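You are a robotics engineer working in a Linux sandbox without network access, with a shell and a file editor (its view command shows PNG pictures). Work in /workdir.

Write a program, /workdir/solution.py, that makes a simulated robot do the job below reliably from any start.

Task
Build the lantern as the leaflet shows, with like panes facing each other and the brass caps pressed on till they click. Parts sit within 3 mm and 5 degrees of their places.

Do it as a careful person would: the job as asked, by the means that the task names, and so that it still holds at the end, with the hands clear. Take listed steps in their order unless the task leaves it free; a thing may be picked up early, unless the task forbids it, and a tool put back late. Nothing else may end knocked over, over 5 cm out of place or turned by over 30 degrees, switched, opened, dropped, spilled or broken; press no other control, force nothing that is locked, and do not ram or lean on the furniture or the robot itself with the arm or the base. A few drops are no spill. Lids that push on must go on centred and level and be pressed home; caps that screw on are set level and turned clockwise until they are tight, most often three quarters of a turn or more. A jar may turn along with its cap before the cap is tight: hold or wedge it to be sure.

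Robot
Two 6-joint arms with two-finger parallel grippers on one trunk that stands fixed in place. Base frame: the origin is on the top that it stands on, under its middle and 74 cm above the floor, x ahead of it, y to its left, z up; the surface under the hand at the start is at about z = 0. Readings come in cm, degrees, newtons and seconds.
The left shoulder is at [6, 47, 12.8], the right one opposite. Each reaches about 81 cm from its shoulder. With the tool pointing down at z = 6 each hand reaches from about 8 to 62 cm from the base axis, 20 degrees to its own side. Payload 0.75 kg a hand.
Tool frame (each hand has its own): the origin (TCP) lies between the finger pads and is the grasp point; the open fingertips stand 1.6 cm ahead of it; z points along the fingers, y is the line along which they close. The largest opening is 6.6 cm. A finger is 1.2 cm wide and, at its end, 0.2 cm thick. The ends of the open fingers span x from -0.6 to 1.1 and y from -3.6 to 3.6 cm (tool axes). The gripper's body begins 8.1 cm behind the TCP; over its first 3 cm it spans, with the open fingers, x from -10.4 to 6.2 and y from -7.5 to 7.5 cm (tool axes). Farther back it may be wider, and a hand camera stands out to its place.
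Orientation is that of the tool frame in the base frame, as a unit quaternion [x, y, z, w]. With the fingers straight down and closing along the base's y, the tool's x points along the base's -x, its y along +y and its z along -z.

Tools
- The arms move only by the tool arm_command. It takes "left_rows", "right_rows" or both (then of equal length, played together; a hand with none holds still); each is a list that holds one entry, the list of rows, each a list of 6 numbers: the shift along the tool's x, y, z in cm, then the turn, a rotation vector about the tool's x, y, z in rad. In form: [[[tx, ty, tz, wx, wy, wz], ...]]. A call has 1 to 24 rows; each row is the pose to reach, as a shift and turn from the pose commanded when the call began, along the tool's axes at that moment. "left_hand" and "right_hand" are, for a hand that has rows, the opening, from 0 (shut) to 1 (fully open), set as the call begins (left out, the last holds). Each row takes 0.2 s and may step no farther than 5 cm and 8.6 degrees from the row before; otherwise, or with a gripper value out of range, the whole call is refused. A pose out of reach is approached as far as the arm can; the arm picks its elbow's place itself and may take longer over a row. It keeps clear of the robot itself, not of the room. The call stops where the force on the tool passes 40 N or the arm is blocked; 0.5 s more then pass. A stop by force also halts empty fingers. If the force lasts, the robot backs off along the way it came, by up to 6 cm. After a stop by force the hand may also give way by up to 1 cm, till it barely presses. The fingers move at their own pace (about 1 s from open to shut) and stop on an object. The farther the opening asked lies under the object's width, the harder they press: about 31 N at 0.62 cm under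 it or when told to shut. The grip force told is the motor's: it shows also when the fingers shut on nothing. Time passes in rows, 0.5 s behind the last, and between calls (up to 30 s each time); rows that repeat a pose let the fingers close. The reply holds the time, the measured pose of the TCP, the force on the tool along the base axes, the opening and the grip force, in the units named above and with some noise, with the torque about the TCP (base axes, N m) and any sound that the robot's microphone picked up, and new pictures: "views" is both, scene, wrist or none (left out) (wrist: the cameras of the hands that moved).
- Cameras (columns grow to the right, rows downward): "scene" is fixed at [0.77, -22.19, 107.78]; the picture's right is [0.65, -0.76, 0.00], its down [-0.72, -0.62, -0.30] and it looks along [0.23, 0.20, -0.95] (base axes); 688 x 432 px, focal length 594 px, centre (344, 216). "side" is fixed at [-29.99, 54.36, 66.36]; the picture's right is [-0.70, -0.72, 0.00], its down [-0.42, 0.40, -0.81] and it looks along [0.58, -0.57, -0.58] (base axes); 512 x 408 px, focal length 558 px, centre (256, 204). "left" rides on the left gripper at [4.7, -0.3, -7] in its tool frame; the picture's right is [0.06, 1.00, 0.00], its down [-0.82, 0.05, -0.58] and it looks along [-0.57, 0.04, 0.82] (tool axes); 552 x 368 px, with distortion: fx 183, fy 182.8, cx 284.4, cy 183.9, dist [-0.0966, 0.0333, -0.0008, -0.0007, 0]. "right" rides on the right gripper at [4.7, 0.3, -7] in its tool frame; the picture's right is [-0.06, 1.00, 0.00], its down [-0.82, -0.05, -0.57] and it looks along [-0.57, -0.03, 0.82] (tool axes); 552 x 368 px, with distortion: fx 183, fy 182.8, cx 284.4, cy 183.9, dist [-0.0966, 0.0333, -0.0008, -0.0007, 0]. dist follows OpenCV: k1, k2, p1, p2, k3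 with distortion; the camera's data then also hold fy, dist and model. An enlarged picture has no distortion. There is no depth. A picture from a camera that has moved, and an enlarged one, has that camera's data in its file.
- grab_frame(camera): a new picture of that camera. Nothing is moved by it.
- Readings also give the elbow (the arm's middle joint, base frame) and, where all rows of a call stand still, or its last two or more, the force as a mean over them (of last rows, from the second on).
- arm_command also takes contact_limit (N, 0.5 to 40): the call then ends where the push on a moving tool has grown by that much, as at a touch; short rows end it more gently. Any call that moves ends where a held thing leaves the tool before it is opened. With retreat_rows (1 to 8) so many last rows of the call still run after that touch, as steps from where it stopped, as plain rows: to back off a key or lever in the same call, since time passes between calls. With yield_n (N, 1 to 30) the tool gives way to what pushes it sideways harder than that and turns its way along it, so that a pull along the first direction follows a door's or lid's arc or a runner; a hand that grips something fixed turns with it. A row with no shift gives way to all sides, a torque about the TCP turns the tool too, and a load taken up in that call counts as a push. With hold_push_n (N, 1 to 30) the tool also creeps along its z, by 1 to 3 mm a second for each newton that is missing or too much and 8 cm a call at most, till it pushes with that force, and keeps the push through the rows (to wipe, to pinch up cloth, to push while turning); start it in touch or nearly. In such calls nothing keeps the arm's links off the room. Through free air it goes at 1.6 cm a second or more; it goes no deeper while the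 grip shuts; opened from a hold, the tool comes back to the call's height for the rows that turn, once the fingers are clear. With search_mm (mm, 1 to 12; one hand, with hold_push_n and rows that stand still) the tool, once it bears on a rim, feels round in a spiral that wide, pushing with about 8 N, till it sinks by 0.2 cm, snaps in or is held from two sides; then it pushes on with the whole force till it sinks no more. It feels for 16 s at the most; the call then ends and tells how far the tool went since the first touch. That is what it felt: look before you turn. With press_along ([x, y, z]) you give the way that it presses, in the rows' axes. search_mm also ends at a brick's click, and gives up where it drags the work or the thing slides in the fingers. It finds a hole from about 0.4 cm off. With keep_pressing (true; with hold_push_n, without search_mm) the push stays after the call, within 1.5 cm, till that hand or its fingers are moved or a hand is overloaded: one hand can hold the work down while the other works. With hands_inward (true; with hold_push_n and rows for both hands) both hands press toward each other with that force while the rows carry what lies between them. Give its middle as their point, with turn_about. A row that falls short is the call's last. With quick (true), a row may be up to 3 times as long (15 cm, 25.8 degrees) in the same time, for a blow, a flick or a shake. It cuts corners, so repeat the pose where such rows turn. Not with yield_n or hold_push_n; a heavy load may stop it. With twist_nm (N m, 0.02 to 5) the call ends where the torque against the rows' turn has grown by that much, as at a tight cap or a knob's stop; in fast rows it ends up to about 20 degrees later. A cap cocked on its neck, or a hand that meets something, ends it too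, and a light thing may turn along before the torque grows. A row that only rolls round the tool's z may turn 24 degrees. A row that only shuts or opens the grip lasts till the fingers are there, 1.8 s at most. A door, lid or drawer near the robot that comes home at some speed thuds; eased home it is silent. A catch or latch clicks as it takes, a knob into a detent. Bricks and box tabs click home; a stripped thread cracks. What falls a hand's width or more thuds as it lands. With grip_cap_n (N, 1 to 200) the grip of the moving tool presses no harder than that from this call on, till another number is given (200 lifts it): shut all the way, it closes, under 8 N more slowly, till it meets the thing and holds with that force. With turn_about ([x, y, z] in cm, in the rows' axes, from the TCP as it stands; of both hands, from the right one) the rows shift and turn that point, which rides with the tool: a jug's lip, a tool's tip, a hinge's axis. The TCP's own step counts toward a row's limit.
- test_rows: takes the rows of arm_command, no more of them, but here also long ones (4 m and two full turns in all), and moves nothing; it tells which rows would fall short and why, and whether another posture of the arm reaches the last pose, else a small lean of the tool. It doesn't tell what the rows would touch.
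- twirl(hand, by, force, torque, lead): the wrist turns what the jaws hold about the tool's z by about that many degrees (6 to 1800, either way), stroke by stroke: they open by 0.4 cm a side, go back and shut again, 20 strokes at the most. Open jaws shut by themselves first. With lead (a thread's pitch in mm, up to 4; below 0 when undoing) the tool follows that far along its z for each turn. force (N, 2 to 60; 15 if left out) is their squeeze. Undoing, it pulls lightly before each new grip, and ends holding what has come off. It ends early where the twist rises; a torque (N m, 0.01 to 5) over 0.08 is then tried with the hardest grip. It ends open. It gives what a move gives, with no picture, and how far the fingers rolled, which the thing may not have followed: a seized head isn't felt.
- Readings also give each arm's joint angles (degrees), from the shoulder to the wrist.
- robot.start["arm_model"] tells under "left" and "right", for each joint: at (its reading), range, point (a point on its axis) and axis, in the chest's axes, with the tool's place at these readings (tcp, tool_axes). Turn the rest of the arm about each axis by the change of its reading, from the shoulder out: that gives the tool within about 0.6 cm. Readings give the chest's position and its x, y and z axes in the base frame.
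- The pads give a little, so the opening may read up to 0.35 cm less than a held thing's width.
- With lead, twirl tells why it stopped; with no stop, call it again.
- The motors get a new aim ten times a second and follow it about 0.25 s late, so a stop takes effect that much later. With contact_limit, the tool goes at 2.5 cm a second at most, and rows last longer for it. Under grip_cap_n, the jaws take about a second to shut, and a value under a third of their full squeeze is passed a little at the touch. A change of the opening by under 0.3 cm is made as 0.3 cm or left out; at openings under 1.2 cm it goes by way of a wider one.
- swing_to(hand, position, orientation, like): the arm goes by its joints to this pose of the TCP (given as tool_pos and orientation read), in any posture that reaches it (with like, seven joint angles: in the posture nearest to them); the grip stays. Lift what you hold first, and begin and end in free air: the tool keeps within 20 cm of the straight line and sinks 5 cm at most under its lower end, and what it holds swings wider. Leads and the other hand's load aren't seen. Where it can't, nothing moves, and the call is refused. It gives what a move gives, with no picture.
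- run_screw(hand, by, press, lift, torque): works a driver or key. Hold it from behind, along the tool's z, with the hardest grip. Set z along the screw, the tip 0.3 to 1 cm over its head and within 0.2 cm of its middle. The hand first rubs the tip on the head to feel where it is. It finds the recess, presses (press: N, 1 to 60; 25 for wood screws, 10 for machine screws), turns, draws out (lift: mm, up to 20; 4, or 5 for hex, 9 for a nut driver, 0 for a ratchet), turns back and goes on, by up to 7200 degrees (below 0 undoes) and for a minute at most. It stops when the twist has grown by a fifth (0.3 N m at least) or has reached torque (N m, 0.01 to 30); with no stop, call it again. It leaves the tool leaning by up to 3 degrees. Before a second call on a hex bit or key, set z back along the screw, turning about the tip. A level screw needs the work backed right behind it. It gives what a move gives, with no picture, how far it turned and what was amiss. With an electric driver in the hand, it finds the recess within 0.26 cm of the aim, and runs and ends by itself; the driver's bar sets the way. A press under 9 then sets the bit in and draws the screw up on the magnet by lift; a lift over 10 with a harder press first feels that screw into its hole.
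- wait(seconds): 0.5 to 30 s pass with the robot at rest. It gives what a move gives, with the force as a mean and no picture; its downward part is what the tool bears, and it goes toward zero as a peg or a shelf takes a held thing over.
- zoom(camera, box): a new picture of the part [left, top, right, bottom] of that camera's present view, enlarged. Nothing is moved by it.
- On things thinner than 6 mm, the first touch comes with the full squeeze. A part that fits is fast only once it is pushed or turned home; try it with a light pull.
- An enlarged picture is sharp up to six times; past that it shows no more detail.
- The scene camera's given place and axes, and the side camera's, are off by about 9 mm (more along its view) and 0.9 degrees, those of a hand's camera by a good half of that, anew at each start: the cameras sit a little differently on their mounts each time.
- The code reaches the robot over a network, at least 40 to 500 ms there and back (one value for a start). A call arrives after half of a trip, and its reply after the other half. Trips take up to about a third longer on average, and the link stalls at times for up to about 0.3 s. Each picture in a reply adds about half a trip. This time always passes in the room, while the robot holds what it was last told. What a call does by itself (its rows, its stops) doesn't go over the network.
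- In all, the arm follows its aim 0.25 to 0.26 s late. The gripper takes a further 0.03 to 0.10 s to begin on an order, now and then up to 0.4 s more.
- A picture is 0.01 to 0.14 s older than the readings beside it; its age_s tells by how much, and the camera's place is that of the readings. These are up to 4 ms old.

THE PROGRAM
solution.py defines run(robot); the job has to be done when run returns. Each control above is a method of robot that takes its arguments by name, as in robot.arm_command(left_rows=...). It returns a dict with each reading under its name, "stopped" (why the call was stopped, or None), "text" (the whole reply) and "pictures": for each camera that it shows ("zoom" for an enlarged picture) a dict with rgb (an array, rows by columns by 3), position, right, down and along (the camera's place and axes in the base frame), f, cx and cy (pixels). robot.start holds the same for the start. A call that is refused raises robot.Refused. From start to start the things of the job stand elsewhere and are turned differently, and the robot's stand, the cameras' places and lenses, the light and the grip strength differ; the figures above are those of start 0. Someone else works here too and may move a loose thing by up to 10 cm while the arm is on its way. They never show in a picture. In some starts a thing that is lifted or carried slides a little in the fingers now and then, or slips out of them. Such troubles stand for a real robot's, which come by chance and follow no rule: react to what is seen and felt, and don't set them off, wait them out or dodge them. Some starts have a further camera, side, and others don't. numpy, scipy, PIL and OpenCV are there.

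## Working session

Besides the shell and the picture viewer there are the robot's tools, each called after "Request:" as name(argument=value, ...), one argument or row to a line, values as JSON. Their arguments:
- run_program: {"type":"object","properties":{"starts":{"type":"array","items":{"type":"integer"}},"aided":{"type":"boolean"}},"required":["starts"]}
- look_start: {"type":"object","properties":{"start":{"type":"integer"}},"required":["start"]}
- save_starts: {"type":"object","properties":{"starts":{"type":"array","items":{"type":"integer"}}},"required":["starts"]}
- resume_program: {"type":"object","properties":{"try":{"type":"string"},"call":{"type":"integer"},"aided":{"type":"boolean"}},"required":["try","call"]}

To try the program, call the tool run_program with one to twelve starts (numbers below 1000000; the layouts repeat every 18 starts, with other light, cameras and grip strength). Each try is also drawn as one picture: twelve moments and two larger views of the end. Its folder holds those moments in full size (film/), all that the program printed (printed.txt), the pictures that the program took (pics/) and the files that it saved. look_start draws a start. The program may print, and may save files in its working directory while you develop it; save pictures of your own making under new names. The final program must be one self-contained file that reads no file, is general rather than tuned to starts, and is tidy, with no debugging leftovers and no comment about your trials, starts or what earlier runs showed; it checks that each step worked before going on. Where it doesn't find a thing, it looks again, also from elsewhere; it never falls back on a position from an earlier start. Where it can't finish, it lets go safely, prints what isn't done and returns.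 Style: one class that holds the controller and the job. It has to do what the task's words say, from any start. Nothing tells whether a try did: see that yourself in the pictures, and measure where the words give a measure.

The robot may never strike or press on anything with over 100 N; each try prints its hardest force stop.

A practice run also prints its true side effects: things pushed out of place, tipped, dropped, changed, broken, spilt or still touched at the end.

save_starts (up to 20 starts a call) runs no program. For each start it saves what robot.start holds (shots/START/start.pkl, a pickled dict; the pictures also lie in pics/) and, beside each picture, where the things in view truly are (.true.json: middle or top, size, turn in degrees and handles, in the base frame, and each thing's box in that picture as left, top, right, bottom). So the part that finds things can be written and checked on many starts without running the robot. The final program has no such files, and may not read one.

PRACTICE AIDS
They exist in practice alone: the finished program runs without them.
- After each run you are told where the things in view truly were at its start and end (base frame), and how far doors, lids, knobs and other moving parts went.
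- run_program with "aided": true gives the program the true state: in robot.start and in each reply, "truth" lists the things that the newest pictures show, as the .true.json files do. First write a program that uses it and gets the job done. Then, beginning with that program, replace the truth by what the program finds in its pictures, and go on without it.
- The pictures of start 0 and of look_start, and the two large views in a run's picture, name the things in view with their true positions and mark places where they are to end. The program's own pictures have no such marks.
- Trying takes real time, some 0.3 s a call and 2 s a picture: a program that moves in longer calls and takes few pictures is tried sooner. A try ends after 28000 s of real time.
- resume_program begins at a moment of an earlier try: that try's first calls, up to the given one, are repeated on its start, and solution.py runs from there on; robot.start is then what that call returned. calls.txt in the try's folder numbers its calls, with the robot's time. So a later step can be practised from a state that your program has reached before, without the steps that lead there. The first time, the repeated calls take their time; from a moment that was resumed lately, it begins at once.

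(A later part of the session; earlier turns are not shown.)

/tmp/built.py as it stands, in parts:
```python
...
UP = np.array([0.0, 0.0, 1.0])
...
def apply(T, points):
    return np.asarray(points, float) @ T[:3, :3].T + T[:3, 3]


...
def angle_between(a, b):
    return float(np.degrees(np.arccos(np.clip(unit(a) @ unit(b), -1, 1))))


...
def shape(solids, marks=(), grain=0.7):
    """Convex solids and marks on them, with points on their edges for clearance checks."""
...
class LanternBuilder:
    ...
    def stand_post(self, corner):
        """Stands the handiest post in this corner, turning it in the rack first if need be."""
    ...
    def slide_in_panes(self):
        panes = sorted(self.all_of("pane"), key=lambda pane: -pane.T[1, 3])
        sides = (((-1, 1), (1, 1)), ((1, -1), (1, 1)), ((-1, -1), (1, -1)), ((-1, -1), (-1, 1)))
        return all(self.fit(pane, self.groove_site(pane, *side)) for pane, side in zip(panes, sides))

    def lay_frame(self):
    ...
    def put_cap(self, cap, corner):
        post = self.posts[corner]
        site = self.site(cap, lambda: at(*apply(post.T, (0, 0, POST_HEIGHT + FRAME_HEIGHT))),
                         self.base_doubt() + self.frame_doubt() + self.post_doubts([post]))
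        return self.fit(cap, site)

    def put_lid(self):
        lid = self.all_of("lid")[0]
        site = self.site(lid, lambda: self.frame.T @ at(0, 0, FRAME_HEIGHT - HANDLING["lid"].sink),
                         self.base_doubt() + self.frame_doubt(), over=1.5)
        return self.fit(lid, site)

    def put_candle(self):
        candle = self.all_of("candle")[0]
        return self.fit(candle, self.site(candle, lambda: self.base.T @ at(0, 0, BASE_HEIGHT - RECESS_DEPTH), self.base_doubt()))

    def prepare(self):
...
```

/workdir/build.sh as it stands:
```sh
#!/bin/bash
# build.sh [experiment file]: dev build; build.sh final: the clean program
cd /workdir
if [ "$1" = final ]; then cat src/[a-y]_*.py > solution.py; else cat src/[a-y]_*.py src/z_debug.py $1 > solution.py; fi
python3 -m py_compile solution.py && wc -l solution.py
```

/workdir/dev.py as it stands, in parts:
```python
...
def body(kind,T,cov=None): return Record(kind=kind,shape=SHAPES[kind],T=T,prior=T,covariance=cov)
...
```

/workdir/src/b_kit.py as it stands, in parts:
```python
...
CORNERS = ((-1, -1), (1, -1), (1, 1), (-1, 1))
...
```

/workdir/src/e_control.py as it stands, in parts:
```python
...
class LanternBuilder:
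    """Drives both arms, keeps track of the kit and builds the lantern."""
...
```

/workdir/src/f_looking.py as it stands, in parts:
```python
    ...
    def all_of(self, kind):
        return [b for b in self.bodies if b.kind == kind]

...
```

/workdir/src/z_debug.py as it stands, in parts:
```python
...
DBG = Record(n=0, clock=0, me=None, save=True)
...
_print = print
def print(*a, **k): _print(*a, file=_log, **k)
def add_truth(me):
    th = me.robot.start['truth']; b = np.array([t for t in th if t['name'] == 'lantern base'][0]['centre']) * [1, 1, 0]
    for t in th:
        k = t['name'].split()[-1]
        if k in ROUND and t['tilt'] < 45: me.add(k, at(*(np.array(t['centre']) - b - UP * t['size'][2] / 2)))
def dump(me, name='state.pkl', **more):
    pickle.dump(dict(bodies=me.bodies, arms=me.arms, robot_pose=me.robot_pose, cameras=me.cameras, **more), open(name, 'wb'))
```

```bash
cd /workdir; cat >> src/z_debug.py <<'EOF'

def tell_truth(me, body):
    th = DBG.truth
    if not th: return
    o = DBG.origin
    near = [t for t in th if t['name'].split()[-1] == body.kind]
    if not near: return
    c = apply(body.T, body.shape.centre)
    t = min(near, key=lambda t: np.linalg.norm(np.array(t['centre']) - o - c))
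    print('      truth', body.kind, np.array(t['centre']) - o, 'yaw', t['yaw'], 'tilt', t['tilt'], '| est', c, 'yaw %.1f tilt %.1f' % (np.degrees(np.arctan2(body.T[1, 0], body.T[0, 0])), angle_between(body.T[:3, 2], UP)))
DBG.truth = None
_look = LanternBuilder.look
def look(self, *a, **k):
    zoom = self.robot.zoom
    def z(**kw):
        r = zoom(**kw); DBG.truth = r.get('truth'); DBG.clock = r.get('clock', DBG.clock); return r
    self.robot = Record(start=self.robot.start, zoom=z, real=self.robot)
    try: return _look(self, *a, **k)
    finally: self.robot = self.robot.real
LanternBuilder.look = look
_measure = LanternBuilder.measure
def measure(self, views, doubts):
    _measure(self, views, doubts)
    if DBG.save and doubts: tell_truth(self, doubts[0][0])
LanternBuilder.measure = measure
def traced(name):
    f = getattr(LanternBuilder, name)
    def g(self, *a, **k):
        t0, c0 = DBG.clock, time.process_time()
        r = f(self, *a, **k)
        print('  <%s> t=%.0f..%.0f cpu %.1f -> %s' % (name, t0, DBG.clock, time.process_time() - c0, r if isinstance(r, (bool, float, np.bool_, type(None))) else '.'))
        return r
    setattr(LanternBuilder, name, g)
for _n in ('take', 'put', 'sits', 'settle', 'travel', 'watch'): traced(_n)
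EOF
cat > x2.py <<'EOF'
def run(robot):
    me=LanternBuilder(robot); t0=time.process_time()
    th=robot.start['truth']; DBG.origin=np.array([t for t in th if t['name'] == 'lantern base'][0]['centre']) * [1, 1, 0]
    try:
        me.prepare(); add_truth(me); dump(me)
        print('prepared',DBG.clock)
        if me.all_of('candle'): me.put_candle()
        for c in((1,-1),(-1,-1),(1,1),(-1,1)):
            if not me.stand_post(c): return
        if not me.slide_in_panes(): return
        if not me.lay_frame(): return
        for cap,c in zip(me.all_of('cap'),CORNERS[::-1]): me.put_cap(cap,c)
        if me.all_of('lid'): me.put_lid()
    except Exception: traceback.print_exc(file=_log); _print('EXC')
    finally: _print('clock',DBG.clock,'cpu',time.process_time()-t0)
EOF
./build.sh x2.py
```

```text
1526 solution.py
```

Request:
run_program(
  starts=[0,2],
  aided=true,
)

```text
start 0: the program ran to its end; ended at 965 s after 527 calls; force stops 0; side effects: none; picture: runs/010_start0/film.png
truly, at the start (base frame, cm): battery candle middle [31.7, 11.2, 4.4], turned 170.0 degrees; grooved post middle [37.0, 33.0, 8.8], turned -90.0 degrees; grooved post middle [37.0, 26.5, 8.8], turned -90.0 degrees; grooved post middle [37.0, 20.0, 8.8], turned -90.0 degrees; grooved post middle [37.0, 13.5, 8.8], turned -90.0 degrees; orange resin pane middle [36.0, -19.5, 6.6], turned 0.0 degrees; teal resin pane middle [36.0, -25.7, 6.6], turned 0.0 degrees; orange resin pane middle [36.0, -31.9, 6.6], turned 0.0 degrees; teal resin pane middle [36.0, -38.1, 6.6], turned 0.0 degrees; lantern top frame middle [23.0, 25.0, 3.0], turned -90.0 degrees; lantern lid middle [26.1, -19.9, 3.5], turned -175.0 degrees; brass cap middle [22.2, -40.4, 2.4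], turned -150.0 degrees; brass cap middle [41.3, -44.7, 1.0], turned 62.0 degrees; brass cap middle [39.1, 6.7, 2.4], turned 16.0 degrees; brass cap middle [40.9, -2.8, 2.4], turned 50.0 degrees; lantern base middle [28.5, -3.0, 2.9], turned -90.0 degrees
truly, at the end (base frame, cm): battery candle middle [28.6, -2.9, 5.5], turned 169.0 degrees; grooved post middle [23.5, 2.0, 9.8], turned -90.0 degrees; grooved post middle [33.5, 2.1, 9.8], turned -180.0 degrees; grooved post middle [33.5, -8.0, 9.8], turned 90.0 degrees; grooved post middle [23.5, -8.0, 9.8], turned 1.0 degrees; orange resin pane middle [28.5, 2.0, 9.4], turned 0.0 degrees; teal resin pane middle [33.5, -2.9, 9.4], turned 90.0 degrees; orange resin pane middle [28.6, -7.9, 9.4], turned 0.0 degrees; teal resin pane middle [23.5, -3.0, 9.4], turned 90.0 degrees; lantern top frame middle [28.5, -3.0, 15.4], turned 90.0 degrees; lantern lid middle [28.5, -2.9, 17.4], turned 6.0 degrees; brass cap middle [23.5, 2.0, 17.2], turned -15.0 degrees; brass cap middle [33.5, 2.1, 17.2], turned 17.0 degrees; brass cap middle [33.5, -8.0, 17.2], turned 46.0 degrees; brass cap middle [40.9, -2.8, 2.4], turned 50.0 degrees; lantern base middle [28.5, -3.0, 2.9], turned -90.0 degrees
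clock 963.0 cpu 86.38156174800001

start 2: the program ran to its end; ended at 801 s after 476 calls; force stops 0; side effects: none; picture: runs/010_start2/film.png
truly, at the start (base frame, cm): battery candle middle [25.6, -19.0, 4.5], turned 174.0 degrees; grooved post middle [42.0, 28.0, 8.8], turned -90.0 degrees; grooved post middle [42.0, 21.5, 8.8], turned -90.0 degrees; grooved post middle [42.0, 15.0, 8.8], turned -90.0 degrees; grooved post middle [42.0, 8.5, 8.8], turned -90.0 degrees; orange resin pane middle [41.0, -24.5, 6.6], turned 0.0 degrees; teal resin pane middle [41.0, -30.7, 6.6], turned 0.0 degrees; orange resin pane middle [41.0, -36.9, 6.6], turned 0.0 degrees; teal resin pane middle [41.0, -43.1, 6.6], turned 0.0 degrees; lantern top frame middle [28.0, 20.0, 3.0], turned -90.0 degrees; lantern lid middle [20.3, -38.4, 3.5], turned 41.0 degrees; brass cap middle [14.7, -1.4, 1.0], turned 13.0 degrees; brass cap middle [30.1, -34.3, 2.4], turned 71.0 degrees; brass cap middle [50.9, -35.5, 1.0], turned -23.0 degrees; brass cap middle [43.7, -18.6, 2.4], turned 43.0 degrees; lantern base middle [33.5, -8.0, 2.9], turned -90.0 degrees
truly, at the end (base frame, cm): battery candle middle [33.5, -8.0, 5.5], turned 175.0 degrees; grooved post middle [28.5, -13.0, 9.8], turned 0.0 degrees; grooved post middle [28.5, -3.0, 9.8], turned -90.0 degrees; grooved post middle [38.5, -3.0, 9.8], turned -180.0 degrees; grooved post middle [38.5, -13.0, 9.8], turned 90.0 degrees; orange resin pane middle [33.5, -3.0, 9.4], turned 0.0 degrees; teal resin pane middle [38.6, -7.9, 9.4], turned 90.0 degrees; orange resin pane middle [33.6, -12.9, 9.4], turned 0.0 degrees; teal resin pane middle [28.5, -7.9, 9.4], turned 90.0 degrees; lantern top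 frame middle [33.5, -8.0, 15.4], turned 90.0 degrees; lantern lid middle [33.5, -8.1, 17.4], turned -138.0 degrees; brass cap middle [28.5, -3.0, 17.2], turned 69.0 degrees; brass cap middle [30.1, -34.3, 2.4], turned 71.0 degrees; brass cap middle [38.5, -12.9, 17.2], turned 56.0 degrees; brass cap middle [28.5, -12.9, 17.2], turned 152.0 degrees; lantern base middle [33.5, -8.0, 2.9], turned -90.0 degrees
clock 800.4 cpu 88.31566851100001
```

View /workdir/runs/010_start0/film.png

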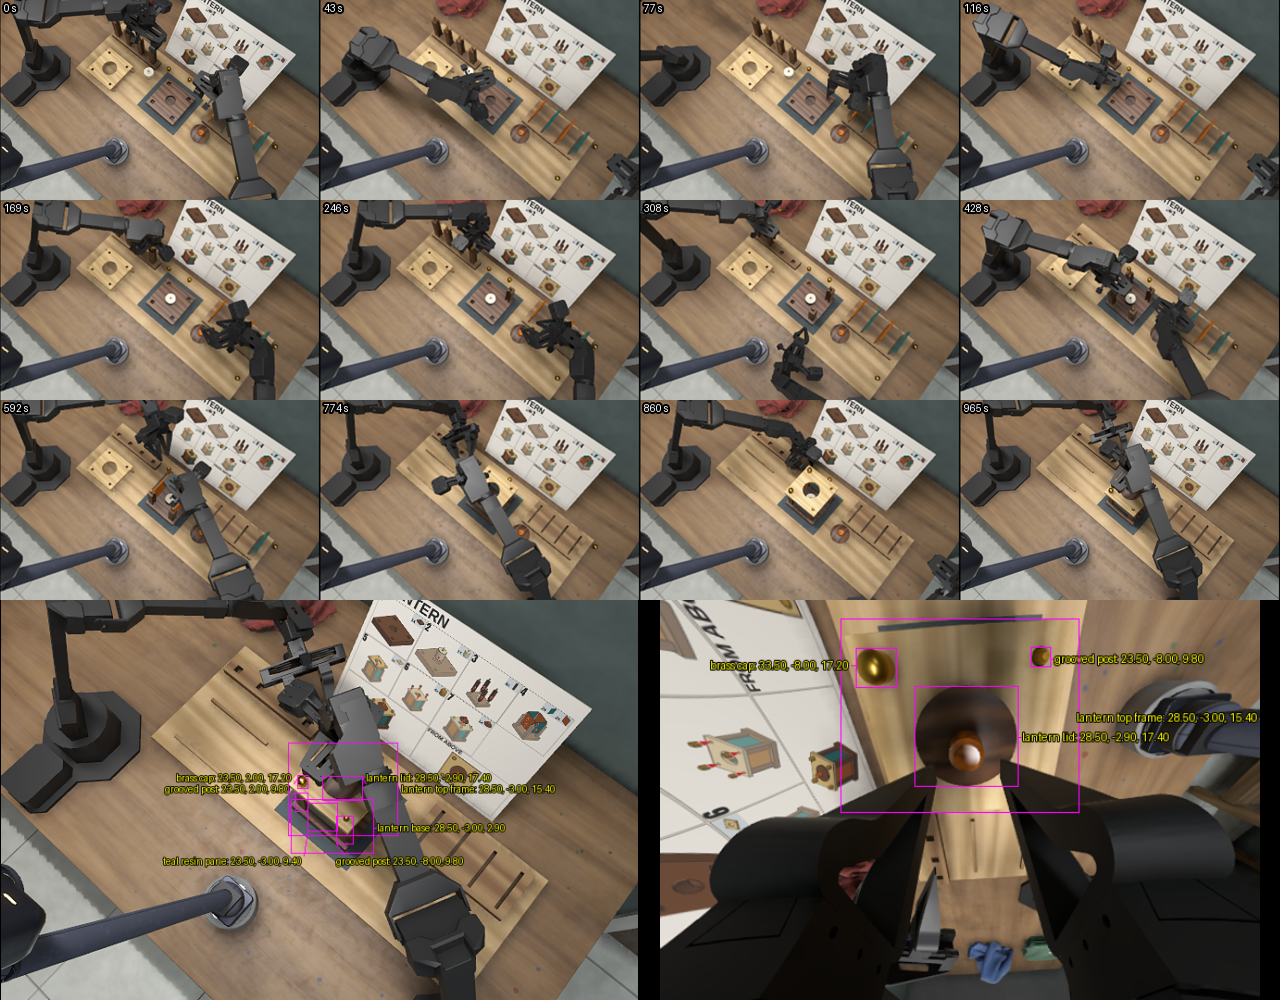

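```bash
cd /workdir; sed -n '/prepared/,$p' runs/010_start0/log.txt | cut -c1-220 | grep -v "<settle\|<travel\|<watch" | head -230
```

```text
prepared 102.4
FIT candle [ 3.2  14.2   1.45] ('left', np.float64(0.69), array([ 0.45,  0.12, -0.88]), array([-0.85, -0.23, -0.47]))
  [25] t=112 left 0.65/815 d0.05 | candle 0.48/66 [-0.26 -0.23 -0.02 -1.12 -0.23 -0.01]
      truth candle [ 3.2 14.2  4.4] yaw 170.0 tilt 0 | est [ 2.93 14.03  4.38] yaw -0.0 tilt 1.1
  <take> t=102..123 cpu 0.4 -> True
  [26] t=132 left 0.58/352 d0.14 right 0.76/406 d0.05 | candle 0.65/160 [ 0.25  0.1   0.16  1.24  0.09 -0.08] base 0.68/411 [-0.01  0.01 -0.   -0.    0.   -0.01]
      truth candle [0.3 0.  8.4] yaw 170.0 tilt 1 | est [ 0.34 -0.04  8.56] yaw -0.1 tilt 1.0
  [27] t=139 left 0.63/327 d0.09 right 0.76/407 d0.06 | candle 0.62/191 [ 0.02  0.02 -0.    0.19 -0.07  0.03] base 0.75/397 [ 0.02 -0.01  0.   -0.01  0.    0.02]
      truth candle [ 0.2 -0.1  8. ] yaw 170.0 tilt 0 | est [ 0.17 -0.06  8.08] yaw 0.0 tilt 0.3
   entered [-0.02  0.03 -0.82] [ 1.1 -4.7  4.2]
  [28] t=145 left 0.56/242 d0.11 right 0.72/324 d0.05 | candle 0.62/158 [ 0.07  0.01 -0.39  0.26 -0.47  0.04] base 0.66/361 [ 0.    0.02  0.   -0.   -0.   -0.03]
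      truth candle [0.  0.1 5.7] yaw 170.0 tilt 0 | est [0.05 0.09 5.47] yaw 0.1 tilt 0.8
   down [ 0.08  0.09 -0.48] [-0.5 -8.7  6.7]
  <put> t=123..145 cpu 2.3 -> True
  [29] t=151 left 0.56/644 d0.16 right 0.74/882 d0.08 | candle 0.70/119 [ 0.03  0.02 -0.77  0.02 -0.22  0.1 ] base 0.67/559 [-0.03 -0.02  0.    0.    0.    0.02]
      truth candle [0.1 0.1 5.5] yaw 169.0 tilt 0 | est [0.03 0.04 5.18] yaw 0.1 tilt 0.2
   sits candle 0.70 [ 0.05  0.04 -0.77] [ 0.01 -0.22  0.  ]
  <sits> t=151..151 cpu 0.6 -> False
FIT post [ 8.5 23.   3.2] ('left', np.float64(0.69), array([ 0.  ,  0.47, -0.88]), array([-0.  ,  0.88,  0.47]))
  [30] t=162 left 0.64/798 d0.19 | post 0.64/69 [ 0.04  0.01 -0.    0.06  0.01 -0.2 ]
      truth post [ 8.5 23.   8.8] yaw -90.0 tilt 0 | est [ 8.54 23.    8.8 ] yaw -0.2 tilt 0.1
  <take> t=151..171 cpu 0.4 -> True
  [31] t=184 left 0.70/406 d0.05 right 0.68/1196 d0.09 scene 0.69/673 d0.52 side 0.64/733 d0.49 | post 0.71/973 [ 0.07  0.02  0.07 -0.   -0.58  0.67] base 0.69/501 [ 0.    0.03 -0.01  0.01  0.01  0.13]
      truth post [ 4.9 -5.3 12.8] yaw 91.0 tilt 1 | est [ 4.9  -5.25 12.81] yaw -179.2 tilt 0.7
  [32] t=191 left 0.67/367 d0.04 right 0.68/1170 d0.11 scene 0.70/669 d0.59 side 0.66/687 d0.53 | post 0.71/988 [-0.02 -0.02  0.02  0.    0.06  0.11] base 0.68/498 [ 0.   -0.   -0.01  0.01  0.01  0.04]
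      truth post [ 5.1 -5.1 12.2] yaw 90.0 tilt 0 | est [ 5.08 -5.11 12.24] yaw -179.9 tilt 0.2
   entered [ 0.03 -0.12 -0.35] [ 1.4 -4.   2.1]
  [33] t=204 left 0.65/369 d0.04 right 0.68/1167 d0.11 scene 0.70/678 d0.63 side 0.68/693 d0.51 | post 0.69/1003 [-0.05  0.13 -0.    0.74  0.51  0.24] base 0.69/498 [-0.    0.   -0.01  0.01  0.01  0.01]
      truth post [ 5.1 -5.  12.2] yaw 90.0 tilt 1 | est [ 5.04 -5.03 12.19] yaw -179.6 tilt 0.9
   entered [-0.02  0.06 -0.82] [ 2.9 -4.5  5.7]
  [34] t=215 left 0.68/392 d0.10 right 0.65/973 d0.08 scene 0.69/643 d0.52 | post 0.66/701 [-0.04  0.1   0.02  0.7   0.13  0.25] base 0.70/369 [ 0.01  0.01 -0.    0.   -0.   -0.02]
      truth post [ 5.  -5.1  9.8] yaw 91.0 tilt 1 | est [ 5.04 -5.07  9.83] yaw -179.2 tilt 0.5
   down [ 0.02 -0.07  0.06] [ 4.2 -8.7  9. ]
  <put> t=171..215 cpu 5.0 -> True
  [35] t=223 left 0.61/679 d0.19 right 0.66/1032 d0.09 scene 0.69/818 d0.42 side 0.54/994 d0.13 | post 0.70/645 [ 0.   -0.07  0.12 -0.18 -0.13  0.69] base 0.72/593 [-0.02 -0.02  0.    0.    0.01 -0.1 ]
      truth post [ 5.  -5.   9.8] yaw 91.0 tilt 0 | est [ 5.01 -5.    9.89] yaw -179.2 tilt 0.2
   sits post 0.70 [ 0.03 -0.04  0.12] [-0.18 -0.14  0.79]
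  <sits> t=223..223 cpu 1.1 -> True
FIT post [ 8.5 16.5  3.2] ('left', np.float64(0.13), array([-0.26,  0.  , -0.97]), array([ 0.97, -0.  , -0.26]))
  [36] t=238 left 0.64/1163 d0.04 | post 0.72/113 [-0.05  0.   -0.01  0.05 -0.06 -0.13]
      truth post [ 8.5 16.5  8.8] yaw -90.0 tilt 0 | est [ 8.44 16.5   8.79] yaw -0.1 tilt 0.1
  <take> t=223..248 cpu 0.7 -> True
  [37] t=268 left 0.63/662 d0.12 right 0.72/463 d0.11 scene 0.70/465 d0.44 side 0.61/1070 d0.32 | post 0.75/644 [-0.14 -0.01  0.12 -0.11  0.56  0.13] base 0.67/469 [ 0.03 -0.01  0.    0.   -0.   -0.11]
      truth post [-5.  -5.2 12.9] yaw 0.0 tilt 1 | est [-5.   -5.2  13.01] yaw 89.9 tilt 0.8
  [38] t=276 left 0.62/614 d0.11 right 0.73/470 d0.11 scene 0.70/463 d0.40 side 0.60/1006 d0.47 | post 0.73/669 [ 0.01  0.01  0.01  0.01 -0.02  0.14] base 0.67/478 [ 0.01 -0.    0.    0.   -0.01 -0.03]
      truth post [-4.9 -4.9 12. ] yaw 0.0 tilt 0 | est [-4.88 -4.89 12.02] yaw 90.0 tilt 0.4
   entered [-0.11 -0.08 -1.04] [-1.8  0.1  2.6]
  [39] t=284 left 0.61/556 d0.07 right 0.71/463 d0.11 | post 0.75/336 [ 0.01  0.03 -0.02  0.55  0.25 -0.96] base 0.57/242 [-0.03 -0.    0.   -0.   -0.    0.12]
      truth post [-4.9 -5.   9.8] yaw 0.0 tilt 0 | est [-4.94 -5.06  9.79] yaw 89.1 tilt 0.6
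   down [ 0.01 -0.02  0.  ] [  5.9 -22.1   4.2]
  <put> t=248..284 cpu 3.3 -> True
  [40] t=292 left 0.63/887 d0.14 right 0.60/694 d0.27 scene 0.71/740 d0.49 side 0.60/1148 d0.32 | post 0.71/572 [-0.   -0.02  0.11  0.04  0.05  0.22] base 0.62/526 [-0.    0.04  0.    0.   -0.    0.17]
      truth post [-5.  -5.   9.8] yaw 0.0 tilt 0 | est [-4.99 -5.03  9.9 ] yaw 90.3 tilt 0.1
   sits post 0.71 [-0.01 -0.04  0.11] [0.03 0.06 0.05]
  <sits> t=292..292 cpu 0.9 -> True
FIT post [ 8.5 29.5  3.2] ('left', np.float64(0.11), array([ 0.26,  0.  , -0.97]), array([-0.97,  0.  , -0.26]))
  [41] t=299 left 0.70/582 d0.13 | post 0.72/80 [ 0.04 -0.01 -0.    0.09  0.26 -0.1 ]
      truth post [ 8.5 29.5  8.8] yaw -90.0 tilt 0 | est [ 8.57 29.48  8.8 ] yaw -0.1 tilt 0.3
  <take> t=292..311 cpu 0.4 -> True
  [42] t=318 left 0.71/708 d0.16 right 0.75/815 d0.19 scene 0.72/676 d0.09 side 0.68/849 d0.57 | post 0.74/966 [ 0.01 -0.    0.15 -0.34 -0.6   1.03] base 0.68/539 [ 0.   -0.04  0.01 -0.   -0.   -0.18]
      truth post [ 5.   5.1 12.5] yaw -179.0 tilt 1 | est [ 4.99  5.1  12.55] yaw -88.4 tilt 0.7
  [43] t=325 left 0.69/699 d0.17 right 0.74/817 d0.20 scene 0.71/671 d0.11 side 0.69/845 d0.55 | post 0.73/977 [-0.    0.01  0.01 -0.03  0.   -0.  ] base 0.67/530 [-0.    0.    0.   -0.    0.   -0.02]
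      truth post [ 5.1  5.1 12.1] yaw 180.0 tilt 0 | est [ 5.09  5.09 12.18] yaw -90.0 tilt 0.4
   entered [-0.09 -0.   -0.86] [ 1.5 -4.4  4.9]
  [44] t=333 left 0.66/616 d0.13 right 0.73/762 d0.17 | post 0.75/510 [ 0.02  0.09 -0.05  1.05  0.27  0.17] base 0.63/243 [-0.01  0.    0.   -0.   -0.   -0.04]
      truth post [5.1 4.9 9.8] yaw 180.0 tilt 1 | est [5.11 4.9  9.84] yaw -89.7 tilt 1.0
   down [ 0.07 -0.01  0.03] [ 3.5 -5.4 11.5]
  <put> t=311..333 cpu 3.5 -> True
  [45] t=340 left 0.66/867 d0.17 right 0.72/781 d0.12 scene 0.73/753 d0.19 side 0.67/1094 d0.57 | post 0.72/812 [-0.01  0.04  0.12 -0.09 -0.17  0.42] base 0.69/528 [-0.    0.   -0.   -0.   -0.01  0.15]
      truth post [5.  5.  9.8] yaw 180.0 tilt 0 | est [4.97 5.04 9.93] yaw -89.6 tilt 0.2
   sits post 0.72 [0.01 0.02 0.12] [-0.08 -0.17  0.27]
  <sits> t=340..340 cpu 1.1 -> True
FIT post [ 8.5 36.   3.2] ('left', np.float64(0.0), array([ 0.,  0., -1.]), array([-1.,  0., -0.]))
  [46] t=349 left 0.66/384 d0.08 | post 0.70/68 [0.03 0.02 0.   0.02 0.17 0.04]
      truth post [ 8.5 36.   8.8] yaw -90.0 tilt 0 | est [ 8.55 36.02  8.8 ] yaw 0.0 tilt 0.2
  <take> t=340..360 cpu 0.4 -> True
  [47] t=384 left 0.61/474 d0.07 right 0.75/818 d0.16 scene 0.67/579 d0.32 side 0.72/946 d0.38 | post 0.69/777 [-0.02  0.09  0.2   0.64 -0.14  1.06] base 0.71/697 [ 0.01 -0.01 -0.    0.   -0.   -0.08]
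      truth post [-5.   4.9 12.6] yaw -90.0 tilt 1 | est [-4.99  4.93 12.66] yaw 1.2 tilt 0.7
  [48] t=391 left 0.63/452 d0.10 right 0.75/815 d0.15 scene 0.68/582 d0.35 side 0.73/869 d0.39 | post 0.69/785 [-0.02  0.    0.04  0.1   0.11  0.04] base 0.71/678 [-0.    0.   -0.    0.    0.   -0.01]
      truth post [-5.  5. 12.] yaw -90.0 tilt 0 | est [-5.03  5.   12.1 ] yaw 0.3 tilt 0.4
   entered [-0.07  0.06 -1.09] [-0.7  0.5 -4.6]
  [49] t=402 left 0.63/393 d0.08 right 0.76/769 d0.17 side 0.71/780 d0.26 | post 0.71/644 [-0.06  0.04 -0.02  0.15  0.27  0.41] base 0.66/484 [-0.02  0.01 -0.   -0.    0.    0.08]
      truth post [-5.   5.   9.8] yaw -91.0 tilt 0 | est [-5.02  5.01  9.9 ] yaw 0.4 tilt 0.2
   down [-0.01  0.02  0.1 ] [ 2.6 -4.2 13.9]
  <put> t=360..402 cpu 4.2 -> True
  [50] t=410 left 0.64/928 d0.08 right 0.76/1032 d0.11 scene 0.72/803 d0.11 side 0.62/1296 d0.39 | post 0.64/600 [ 0.02  0.01  0.09 -0.2  -0.1  -0.11] base 0.63/572 [ 0.03  0.    0.    0.   -0.   -0.12]
      truth post [-5.   5.   9.8] yaw -91.0 tilt 0 | est [-5.01  5.02  9.89] yaw -0.0 tilt 0.2
   sits post 0.64 [-0.01  0.    0.09] [-0.2  -0.1   0.01]
  <sits> t=410..410 cpu 1.1 -> True
FIT pane [  7.5 -16.5   1.4] ('right', np.float64(1.03), array([ 0.62,  0.  , -0.79]), array([-0.79,  0.  , -0.62]))
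  [51] t=422 right 0.62/592 d0.06 | pane 0.71/94 [-0.07  0.01 -0.    0.11 -0.14 -0.07]
      truth pane [  7.5 -16.5   6.6] yaw 0.0 tilt 0 | est [  7.42 -16.49   6.6 ] yaw -0.1 tilt 0.2
  <take> t=410..431 cpu 0.3 -> True
  [52] t=448 left 0.66/1011 d0.08 right 0.67/913 d0.09 side 0.63/972 d0.15 | pane 0.70/384 [ 0.01 -0.04  0.17 -0.19  0.23  0.07] base 0.54/120 [-0.03  0.03 -0.    0.    0.    0.02] post 0.64/284 [-0.03 -0.01  0.01  0.32 
      truth pane [ 0.   4.9 23. ] yaw 0.0 tilt 0 | est [-0.03  4.93 23.21] yaw 0.0 tilt 0.1
  [53] t=456 left 0.67/822 d0.11 right 0.68/939 d0.11 side 0.63/866 d0.14 | pane 0.64/412 [ 0.   -0.01  0.01 -0.05 -0.14  0.24] base 0.54/141 [ 0.02 -0.01 -0.    0.   -0.    0.06] post 0.68/310 [-0.01  0.    0.01  0.06  
      truth pane [ 0.1  5.  20.5] yaw 1.0 tilt 1 | est [ 0.06  5.01 20.63] yaw 0.9 tilt 0.7
   entered [ 0.07 -0.1  -0.91] [ 4.  20.6  4.2]
  [54] t=469 left 0.64/863 d0.11 | pane 0.62/61 [ 0.04 -0.01  0.16  0.13 -0.35 -0.11] base 0.54/110 [ 0.01  0.01 -0.    0.    0.   -0.04] post 0.60/108 [ 0.01 -0.   -0.    0.02 -0.    0.3 ] post 0.69/125 [ 0.    0.01 -0.
      truth pane [0.1 5.  9.4] yaw 0.0 tilt 0 | est [0.02 5.05 9.72] yaw 0.7 tilt 1.0
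   down [0.13 0.1  0.32] [ 0.   6.5 10.8]
  <put> t=431..469 cpu 2.3 -> True
  [55] t=475 left 0.62/1074 d0.10 right 0.72/1065 d0.10 | pane 0.59/62 [-0.    0.02 -0.12 -0.25 -0.05 -0.32] base 0.59/182 [ 0.01 -0.01 -0.   -0.    0.    0.04] post 0.72/264 [ 0.02  0.01 -0.   -0.18  0.12  0.51] post 0.
      truth pane [0.1 5.  9.4] yaw 0.0 tilt 0 | est [-0.04  5.01  9.28] yaw 0.3 tilt 0.3
   sits pane 0.59 [-0.03 -0.01 -0.12] [-0.25 -0.05  0.06]
  <sits> t=475..475 cpu 0.4 -> True
FIT pane [  7.5 -22.7   1.4] ('right', np.float64(0.22), array([ 0.26,  0.  , -0.97]), array([-0.97,  0.  , -0.26]))
  [56] t=481 right 0.64/735 d0.15 | pane 0.72/81 [-0.   -0.02 -0.   -0.03 -0.02 -0.05]
      truth pane [  7.5 -22.7   6.6] yaw 0.0 tilt 0 | est [  7.49 -22.72   6.6 ] yaw -0.0 tilt 0.0
  <take> t=475..490 cpu 0.3 -> True
  [57] t=508 left 0.69/459 d0.18 right 0.73/969 d0.05 | pane 0.70/253 [ 0.15 -0.4  -0.58 -2.15 -0.46  0.47] base 0.72/71 [ 0.01 -0.02 -0.   -0.   -0.    0.02] post 0.72/196 [ 0.01 -0.   -0.    0.07  0.15 -0.24] post 0.75
      truth pane [ 5.  -0.1 22.3] yaw 91.0 tilt 2 | est [ 4.99 -0.06 22.43] yaw 91.1 tilt 2.0
  [58] t=514 left 0.71/511 d0.14 right 0.72/968 d0.07 | pane 0.71/275 [-0.01  0.01  0.02 -0.02  0.03  0.12] base 0.64/76 [-0.    0.   -0.   -0.   -0.    0.05] post 0.75/214 [ 0.01  0.   -0.   -0.02  0.02 -0.32] post 0.74
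      truth pane [ 5.   0.1 20.4] yaw 90.0 tilt 0 | est [ 5.03  0.1  20.48] yaw 90.2 tilt 0.1
   entered [ 0.03  0.01 -0.74] [ 9.5 10.9  3. ]
  [59] t=526 left 0.66/1039 d0.17 right 0.69/812 d0.08 | pane 0.58/83 [ 0.01 -0.07 -0.19 -0.41 -0.06 -0.02] base 0.65/56 [-0.02  0.01  0.    0.    0.   -0.02] post 0.73/407 [0.01 0.   0.   0.04 0.4  0.42] post 0.70/261 [
      truth pane [5.1 0.1 9.4] yaw 90.0 tilt 1 | est [5.12 0.13 9.33] yaw 90.2 tilt 0.1
   down [ 0.01  0.11 -0.07] [ 5.2  5.3 14.3]
  <put> t=490..526 cpu 2.7 -> True
  [60] t=533 left 0.67/1116 d0.17 right 0.70/952 d0.09 | pane 0.63/96 [-0.03 -0.   -0.09  0.02 -0.39  0.04] base 0.66/75 [ 0.01  0.01  0.    0.   -0.   -0.08] post 0.70/335 [-0.02  0.   -0.    0.02 -0.37  0.37] post 0.73
      truth pane [5.  0.1 9.4] yaw 90.0 tilt 0 | est [5.03 0.02 9.31] yaw 90.4 tilt 0.4
   sits pane 0.63 [ 0.05  0.   -0.09] [ 0.02 -0.39  0.18]
  <sits> t=533..533 cpu 0.4 -> True
FIT pane [  7.5 -28.9   1.4] ('right', np.float64(0.0), array([ 0.,  0., -1.]), array([-1.,  0., -0.]))
  [61] t=542 right 0.54/476 d0.12 | pane 0.70/57 [-0.01 -0.02 -0.    0.05  0.03 -0.03]
      truth pane [  7.5 -28.9   6.6] yaw 0.0 tilt 0 | est [  7.5  -28.92   6.6 ] yaw -0.0 tilt 0.1
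  <take> t=533..551 cpu 0.4 -> True
  [62] t=568 left 0.57/799 d0.21 right 0.65/1131 d0.09 scene 0.67/615 d0.37 side 0.60/773 d0.51 | pane 0.68/474 [-0.05 -0.03  0.19  0.06 -0.01  0.36] base 0.78/208 [-0.   -0.02 -0.   -0.   -0.   -0.03] post 0.71/432 [ 0.
      truth pane [ 0.1 -5.1 23. ] yaw 1.0 tilt 0 | est [ 0.11 -5.08 23.14] yaw 0.7 tilt 0.1
  [63] t=575 left 0.57/892 d0.21 right 0.64/1137 d0.10 scene 0.68/498 d0.40 side 0.62/729 d0.57 | pane 0.68/561 [ 0.03 -0.   -0.   -0.09 -0.1   0.06] base 0.77/213 [-0. -0. -0. -0. -0.  0.] post 0.72/482 [-0.   -0.    0.
      truth pane [ 0.1 -5.1 20.4] yaw 0.0 tilt 0 | est [ 0.06 -5.09 20.53] yaw 0.3 tilt 0.2
   entered [ 0.04  0.06 -0.96] [10.2 14.8  6.3]
  [64] t=589 left 0.67/927 d0.14 right 0.60/888 d0.09 | pane 0.70/135 [-0.09 -0.04  0.22 -0.01  0.22 -0.13] base 0.64/79 [ 0.    0.01  0.   -0.   -0.    0.01] post 0.70/311 [ 0.02 -0.    0.    0.01 -0.14  0.27] post 0.73
      truth pane [ 0.1 -4.9  9.4] yaw 0.0 tilt 0 | est [ 0.02 -4.94  9.75] yaw -0.1 tilt 0.4
   down [-0.02  0.11  0.35] [ 3.   3.  12.9]
  <put> t=551..589 cpu 3.8 -> True
  [65] t=596 left 0.68/965 d0.12 right 0.66/1015 d0.07 | pane 0.78/97 [ 0.    0.   -0.1  -0.13 -0.02  0.04] base 0.69/103 [ 0.02  0.   -0.   -0.    0.    0.03] post 0.71/268 [ 0.01 -0.    0.    0.05 -0.02  0.15] post 0.7
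      truth pane [ 0.1 -4.9  9.4] yaw 0.0 tilt 0 | est [ 0.04 -5.    9.3 ] yaw -0.0 tilt 0.1
   sits pane 0.78 [-0.01  0.01 -0.1 ] [-0.13 -0.02  0.03]
  <sits> t=596..596 cpu 0.5 -> True
FIT pane [  7.5 -35.1   1.4] ('right', np.float64(0.11), array([ 0.26,  0.  , -0.97]), array([-0.97,  0.  , -0.26]))
  [66] t=602 right 0.67/386 d0.03 | pane 0.65/70 [-0.03  0.02 -0.    0.04 -0.06  0.03]
      truth pane [  7.5 -35.1   6.6] yaw 0.0 tilt 0 | est [  7.46 -35.09   6.6 ] yaw 0.0 tilt 0.1
  <take> t=596..612 cpu 0.4 -> True
  [67] t=629 left 0.70/571 d0.09 right 0.73/987 d0.08 side 0.59/929 d0.37 | pane 0.69/451 [ 0.09 -0.06  0.21  0.03 -0.07  0.66] base 0.75/60 [ 0.01 -0.02 -0.   -0.   -0.   -0.02] post 0.71/423 [-0.   -0.    0.   -0.   -0
      truth pane [-4.9  0.2 22.9] yaw 91.0 tilt 0 | est [-4.93  0.12 23.12] yaw 90.9 tilt 0.0
  [68] t=636 left 0.70/637 d0.07 right 0.71/1010 d0.07 side 0.58/845 d0.33 | pane 0.65/471 [-0.01  0.    0.03 -0.01  0.05 -0.03] base 0.73/65 [ 0.    0.    0.   -0.    0.   -0.06] post 0.73/461 [ 0.    0.   -0.   -0.01  
      truth pane [-5.   0.1 20.4] yaw 90.0 tilt 0 | est [-5.    0.11 20.6 ] yaw 90.1 tilt 0.2
   entered [-0.02 -0.03 -0.98] [ 6.8 12.6  3.9]
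  [69] t=649 left 0.66/571 d0.10 right 0.66/662 d0.09 | pane 0.83/70 [ 0.02 -0.25 -0.3  -1.41  0.07 -0.19] base 0.66/54 [-0.02  0.01  0.    0.   -0.    0.27] post 0.68/257 [-0.02  0.02 -0.    0.03 -0.06 -0.02] post 0.70/
      truth pane [-5.   0.1  9.4] yaw 90.0 tilt 0 | est [-5.   -0.07  9.3 ] yaw 89.8 tilt 1.0
   down [ 0.03 -0.14 -0.1 ] [ 1.4  3.4 12.3]
  <put> t=612..649 cpu 3.2 -> True
  [70] t=656 left 0.69/576 d0.07 right 0.71/946 d0.07 | pane 0.82/89 [-0.01  0.   -0.18  0.09 -0.08 -0.2 ] base 0.63/180 [ 0.    0.02  0.   -0.    0.   -0.1 ] post 0.69/242 [-0.03  0.01 -0.    0.03  0.05  0.03] post 0.74
      truth pane [-5.   0.1  9.4] yaw 90.0 tilt 0 | est [-5.03 -0.02  9.22] yaw 89.8 tilt 0.1
   sits pane 0.82 [ 0.   -0.01 -0.18] [ 0.09 -0.08 -0.12]
  <sits> t=656..656 cpu 0.4 -> True
FIT frame [-5.5 28.   2.3] ('left', np.float64(0.69), array([-0.,  0., -1.]), array([ 1., -0., -0.]))
  [71] t=666 left 0.71/409 d0.13 | frame 0.76/200 [-0.05  0.03  0.    0.13  0.11 -0.06]
      truth frame [-5.5 28.   3. ] yaw -90.0 tilt 0 | est [-5.54 28.03  3.  ] yaw -0.1 tilt 0.2
  <take> t=656..675 cpu 0.5 -> True
  [72] t=697 left 0.71/313 d0.08 right 0.69/820 d0.08 scene 0.75/860 d0.34 side 0.67/808 d0.45 | frame 0.78/926 [-0.01 -0.02  0.08  0.15 -0.36  0.2 ] base 0.67/263 [ 0.03  0.04  0.    0.   -0.   -0.1 ] post 0.52/71 [-0.0
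      truth frame [ 0.  -0.2 19.1] yaw 90.0 tilt 1 | est [-0.01 -0.24 19.22] yaw 180.0 tilt 0.7
  [73] t=705 left 0.71/320 d0.12 right 0.70/793 d0.06 scene 0.77/857 d0.37 side 0.65/798 d0.60 | frame 0.79/929 [ 0.05 -0.03  0.06 -0.04  0.08 -0.02] base 0.69/270 [ 0.    0.01 -0.    0.    0.    0.  ] post 0.56/68 [-0. 
      truth frame [ 0.   0.1 18.2] yaw 90.0 tilt 0 | est [ 0.02  0.1  18.19] yaw 179.9 tilt 0.4
   entered [-0.03 -0.06 -0.85] [  5.7 -13.2   2.5]
  [74] t=717 left 0.72/352 d0.11 right 0.69/756 d0.01 scene 0.76/884 d0.26 side 0.70/659 d0.25 | frame 0.79/858 [-0.03  0.06 -0.    0.47  0.23  0.02] base 0.68/295 [-0.   -0.    0.    0.   -0.   -0.04] post 0.56/70 [ 0. 
      truth frame [ 0.   0.1 15.4] yaw 90.0 tilt 0 | est [ 0.    0.12 15.49] yaw -179.9 tilt 0.1
   down [0.01 0.08 0.19] [ 3.1 -5.9 12.1]
  <put> t=675..717 cpu 4.9 -> True
  [75] t=726 left 0.71/548 d0.08 right 0.67/812 d0.03 scene 0.75/890 d0.26 side 0.68/839 d0.28 | frame 0.78/916 [0.01 0.09 0.18 0.04 0.07 0.15] base 0.68/317 [-0.   -0.01  0.    0.   -0.    0.01] post 0.53/68 [ 0.    0.0
      truth frame [ 0.   0.1 15.4] yaw 90.0 tilt 0 | est [ 0.    0.12 15.48] yaw -179.8 tilt 0.1
   sits frame 0.78 [0.   0.07 0.18] [0.04 0.07 0.14]
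  <sits> t=726..726 cpu 1.3 -> True
FIT cap [ -6.3 -37.4   1.4] ('right', np.float64(1.37), array([ 0.,  0., -1.]), array([-0.97, -0.26, -0.  ]))
  [76] t=735 right 0.58/134 d0.07 | cap 0.62/26 [-0.01 -0.02 -0.    0.17 -0.25  0.04]
      truth cap [ -6.3 -37.4   2.4] yaw -150.0 tilt 0 | est [ -6.31 -37.42   2.4 ] yaw 0.0 tilt 0.3
  <take> t=726..744 cpu 0.4 -> True
  [77] t=761 left 0.77/278 d0.06 right 0.67/209 d0.06 side 0.77/569 d0.17 | cap 0.74/137 [ 0.1   0.03  0.23  0.24  0.22 -0.01] base 0.00/0 [0. 0. 0. 0. 0. 0.] frame 0.76/619 [-0.   -0.   -0.    0.06  0.06  0.06] post 0.7
      truth cap [-5.   5.  19.1] yaw -15.0 tilt 0 | est [-5.04  5.04 19.33] yaw 135.0 tilt 0.4
  [78] t=767 left 0.75/274 d0.03 right 0.66/204 d0.04 side 0.75/542 d0.15 | cap 0.73/138 [ 0.02  0.   -0.02 -0.08 -0.01 -0.  ] base 0.00/0 [0. 0. 0. 0. 0. 0.] frame 0.75/588 [ 0.01 -0.   -0.01  0.02  0.02 -0.02] post 0.7
      truth cap [-5.2  5.  18.6] yaw -15.0 tilt 1 | est [-5.19  5.03 18.77] yaw 135.1 tilt 0.0
   entered [-0.03  0.15 -0.67] [ -4.8 -16.1  -1.8]
  [79] t=778 left 0.73/255 d0.02 right 0.74/148 d0.08 side 0.74/503 d0.14 | cap 0.72/130 [-0.01  0.01 -0.02 -0.21 -0.31 -0.03] base 0.00/0 [0. 0. 0. 0. 0. 0.] frame 0.74/525 [-0.01 -0.02  0.    0.04  0.05  0.  ] post 0.7
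      truth cap [-5.1  5.1 17.2] yaw -15.0 tilt 1 | est [-5.15  5.12 17.4 ] yaw 135.0 tilt 0.7
   down [-0.05  0.04  0.28] [1.  2.7 8.2]
  <put> t=744..778 cpu 3.3 -> True
  [80] t=785 left 0.75/329 d0.03 right 0.77/265 d0.09 side 0.77/661 d0.21 | cap 0.73/114 [ 0.   -0.02  0.28  0.04 -0.02 -0.08] base 0.89/2 [-0.   -0.01  0.   -0.    0.    0.03] frame 0.78/671 [ 0.03 -0.01 -0.   -0.06 -0.
      truth cap [-5.1  5.1 17.2] yaw -15.0 tilt 0 | est [-5.09  5.06 17.4 ] yaw 135.0 tilt 0.0
   sits cap 0.73 [-0.02 -0.01  0.28] [ 0.04 -0.02  0.  ]
  <sits> t=785..785 cpu 0.7 -> False
FIT cap [ 12.8 -41.7   0. ] ('right', np.float64(1.38), array([-0.07,  0.25, -0.97]), array([ 0.25, -0.93, -0.26]))
  [81] t=797 right 0.53/221 d0.08 | cap 0.77/28 [-0.01  0.07  0.01 -0.74 -0.18  0.08]
      truth cap [ 12.8 -41.7   1. ] yaw 62.0 tilt 0 | est [ 12.79 -41.62   1.01] yaw 0.1 tilt 0.8
  <take> t=785..805 cpu 0.4 -> True
  [82] t=816 left 0.70/636 d0.10 right 0.69/295 d0.07 side 0.80/313 d0.12 | cap 0.72/146 [ 0.01 -0.15  0.19  0.45 -0.51 -0.04] base 0.00/0 [0. 0. 0. 0. 0. 0.] frame 0.75/685 [-0.01 -0.02 -0.   -0.06 -0.04  0.03] post 0.7
      truth cap [ 4.9  5.3 19.5] yaw 17.0 tilt 1 | est [ 4.88  5.34 19.69] yaw -45.0 tilt 1.1
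  [83] t=822 left 0.69/611 d0.11 right 0.62/244 d0.04 | cap 0.69/129 [-0.03  0.01 -0.   -0.07  0.04  0.02] base 0.00/0 [0. 0. 0. 0. 0. 0.] frame 0.71/457 [-0.01 -0.01 -0.01 -0.05 -0.01  0.06] post 0.77/28 [-0.   -0.    0
      truth cap [ 4.8  4.9 18.6] yaw 17.0 tilt 1 | est [ 4.8   4.93 18.8 ] yaw -45.1 tilt 0.8
   entered [-0.06 -0.14 -0.66] [11.8 18.5  5.8]
  [84] t=832 left 0.70/599 d0.08 right 0.63/148 d0.04 | cap 0.73/120 [-0.01 -0.   -0.02 -0.11 -0.    0.02] base 0.78/8 [-0.    0.05 -0.    0.    0.    0.22] frame 0.71/421 [ 0.03  0.04 -0.01  0.13 -0.02  0.23] post 0.58/
      truth cap [ 5.   5.1 17.2] yaw 17.0 tilt 1 | est [ 5.    5.12 17.38] yaw -45.2 tilt 0.6
   down [0.03 0.06 0.29] [-0.8 -2.2  7.6]
  <put> t=805..832 cpu 2.2 -> True
  !! t=836 None ['heard: snap']
  [85] t=838 left 0.67/797 d0.07 right 0.67/296 d0.07 side 0.79/365 d0.17 | cap 0.76/116 [ 0.04  0.04  0.28 -0.03  0.03 -0.09] base 0.68/37 [-0.07  0.01  0.   -0.   -0.   -0.08] frame 0.74/699 [-0.01 -0.02 -0.02  0.02  0
      truth cap [ 5.   5.1 17.2] yaw 17.0 tilt 0 | est [ 5.02  5.11 17.37] yaw -45.4 tilt 0.0
   sits cap 0.76 [0.03 0.03 0.28] [-0.03  0.03 -0.  ]
  <sits> t=838..838 cpu 0.9 -> False
FIT cap [10.6  9.7  1.4] ('left', np.float64(1.81), array([ 0.  , -0.47, -0.88]), array([-0.  ,  0.88, -0.47]))
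  [86] t=856 left 0.67/541 d0.12 | cap 0.81/29 [ 0.02 -0.08 -0.01 -0.32  0.11 -0.  ]
      truth cap [10.6  9.7  2.4] yaw 16.0 tilt 0 | est [10.62  9.63  2.39] yaw -0.0 tilt 0.3
  <take> t=838..864 cpu 0.6 -> True
  [87] t=877 left 0.65/320 d0.08 right 0.77/654 d0.11 side 0.71/282 d0.32 | cap 0.72/154 [-0.1   0.11  0.13 -0.17  0.14 -0.05] base 0.00/0 [0. 0. 0. 0. 0. 0.] frame 0.78/630 [-0.    0.02  0.02 -0.09  0.08 -0.02] post 0.7
      truth cap [ 5.  -4.8 19.2] yaw 46.0 tilt 0 | est [ 5.   -4.79 19.36] yaw 29.6 tilt 0.4
  [88] t=883 left 0.67/308 d0.09 right 0.77/617 d0.12 side 0.73/280 d0.35 | cap 0.71/158 [-0.    0.01  0.02 -0.02  0.01 -0.03] base 0.00/0 [0. 0. 0. 0. 0. 0.] frame 0.78/628 [-0.   -0.    0.    0.03  0.03 -0.03] post 0.7
      truth cap [ 5.2 -4.8 18.8] yaw 46.0 tilt 0 | est [ 5.18 -4.83 18.87] yaw 29.6 tilt 0.8
   entered [ 0.02 -0.25 -0.67] [ 3.9 -9.3  5.6]
  [89] t=889 left 0.62/216 d0.11 right 0.74/587 d0.08 side 0.74/250 d0.30 | cap 0.73/151 [-0.02  0.05 -0.05  0.11 -0.06 -0.  ] base 0.00/10 [0. 0. 0. 0. 0. 0.] frame 0.76/587 [ 0.05 -0.05  0.01  0.03  0.01 -0.2 ] post 0.
      truth cap [ 5.1 -5.1 17.3] yaw 46.0 tilt 0 | est [ 5.11 -5.05 17.34] yaw 29.6 tilt 0.6
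   down [ 0.09 -0.11  0.27] [  7.1 -17.3   3.9]
  <put> t=864..889 cpu 3.0 -> True
  [90] t=896 left 0.70/289 d0.08 right 0.72/826 d0.08 scene 0.73/438 d0.14 side 0.76/289 d0.33 | cap 0.76/149 [ 0.01  0.05  0.29 -0.1  -0.06  0.2 ] base 0.48/59 [ 0.02 -0.05  0.   -0.   -0.    0.1 ] frame 0.79/809 [-0.02
      truth cap [ 5.  -5.  17.2] yaw 46.0 tilt 0 | est [ 5.04 -4.9  17.35] yaw 29.8 tilt 0.1
   sits cap 0.76 [-0.    0.04  0.29] [-0.1  -0.06  0.  ]
  <sits> t=896..896 cpu 1.3 -> False
FIT cap [12.4  0.2  1.4] None
FIT lid [ -2.4 -16.9   1.4] ('right', np.float64(0.04), array([ 0., -0., -1.]), array([-0.,  1., -0.]))
  [91] t=907 right 0.62/421 d0.04 | lid 0.51/87 [ 0.07  0.06 -0.02  1.59 -2.42 -0.14]
      truth lid [ -2.4 -16.9   3.5] yaw -175.0 tilt 0 | est [ -2.42 -16.89   3.48] yaw -0.2 tilt 2.9
```

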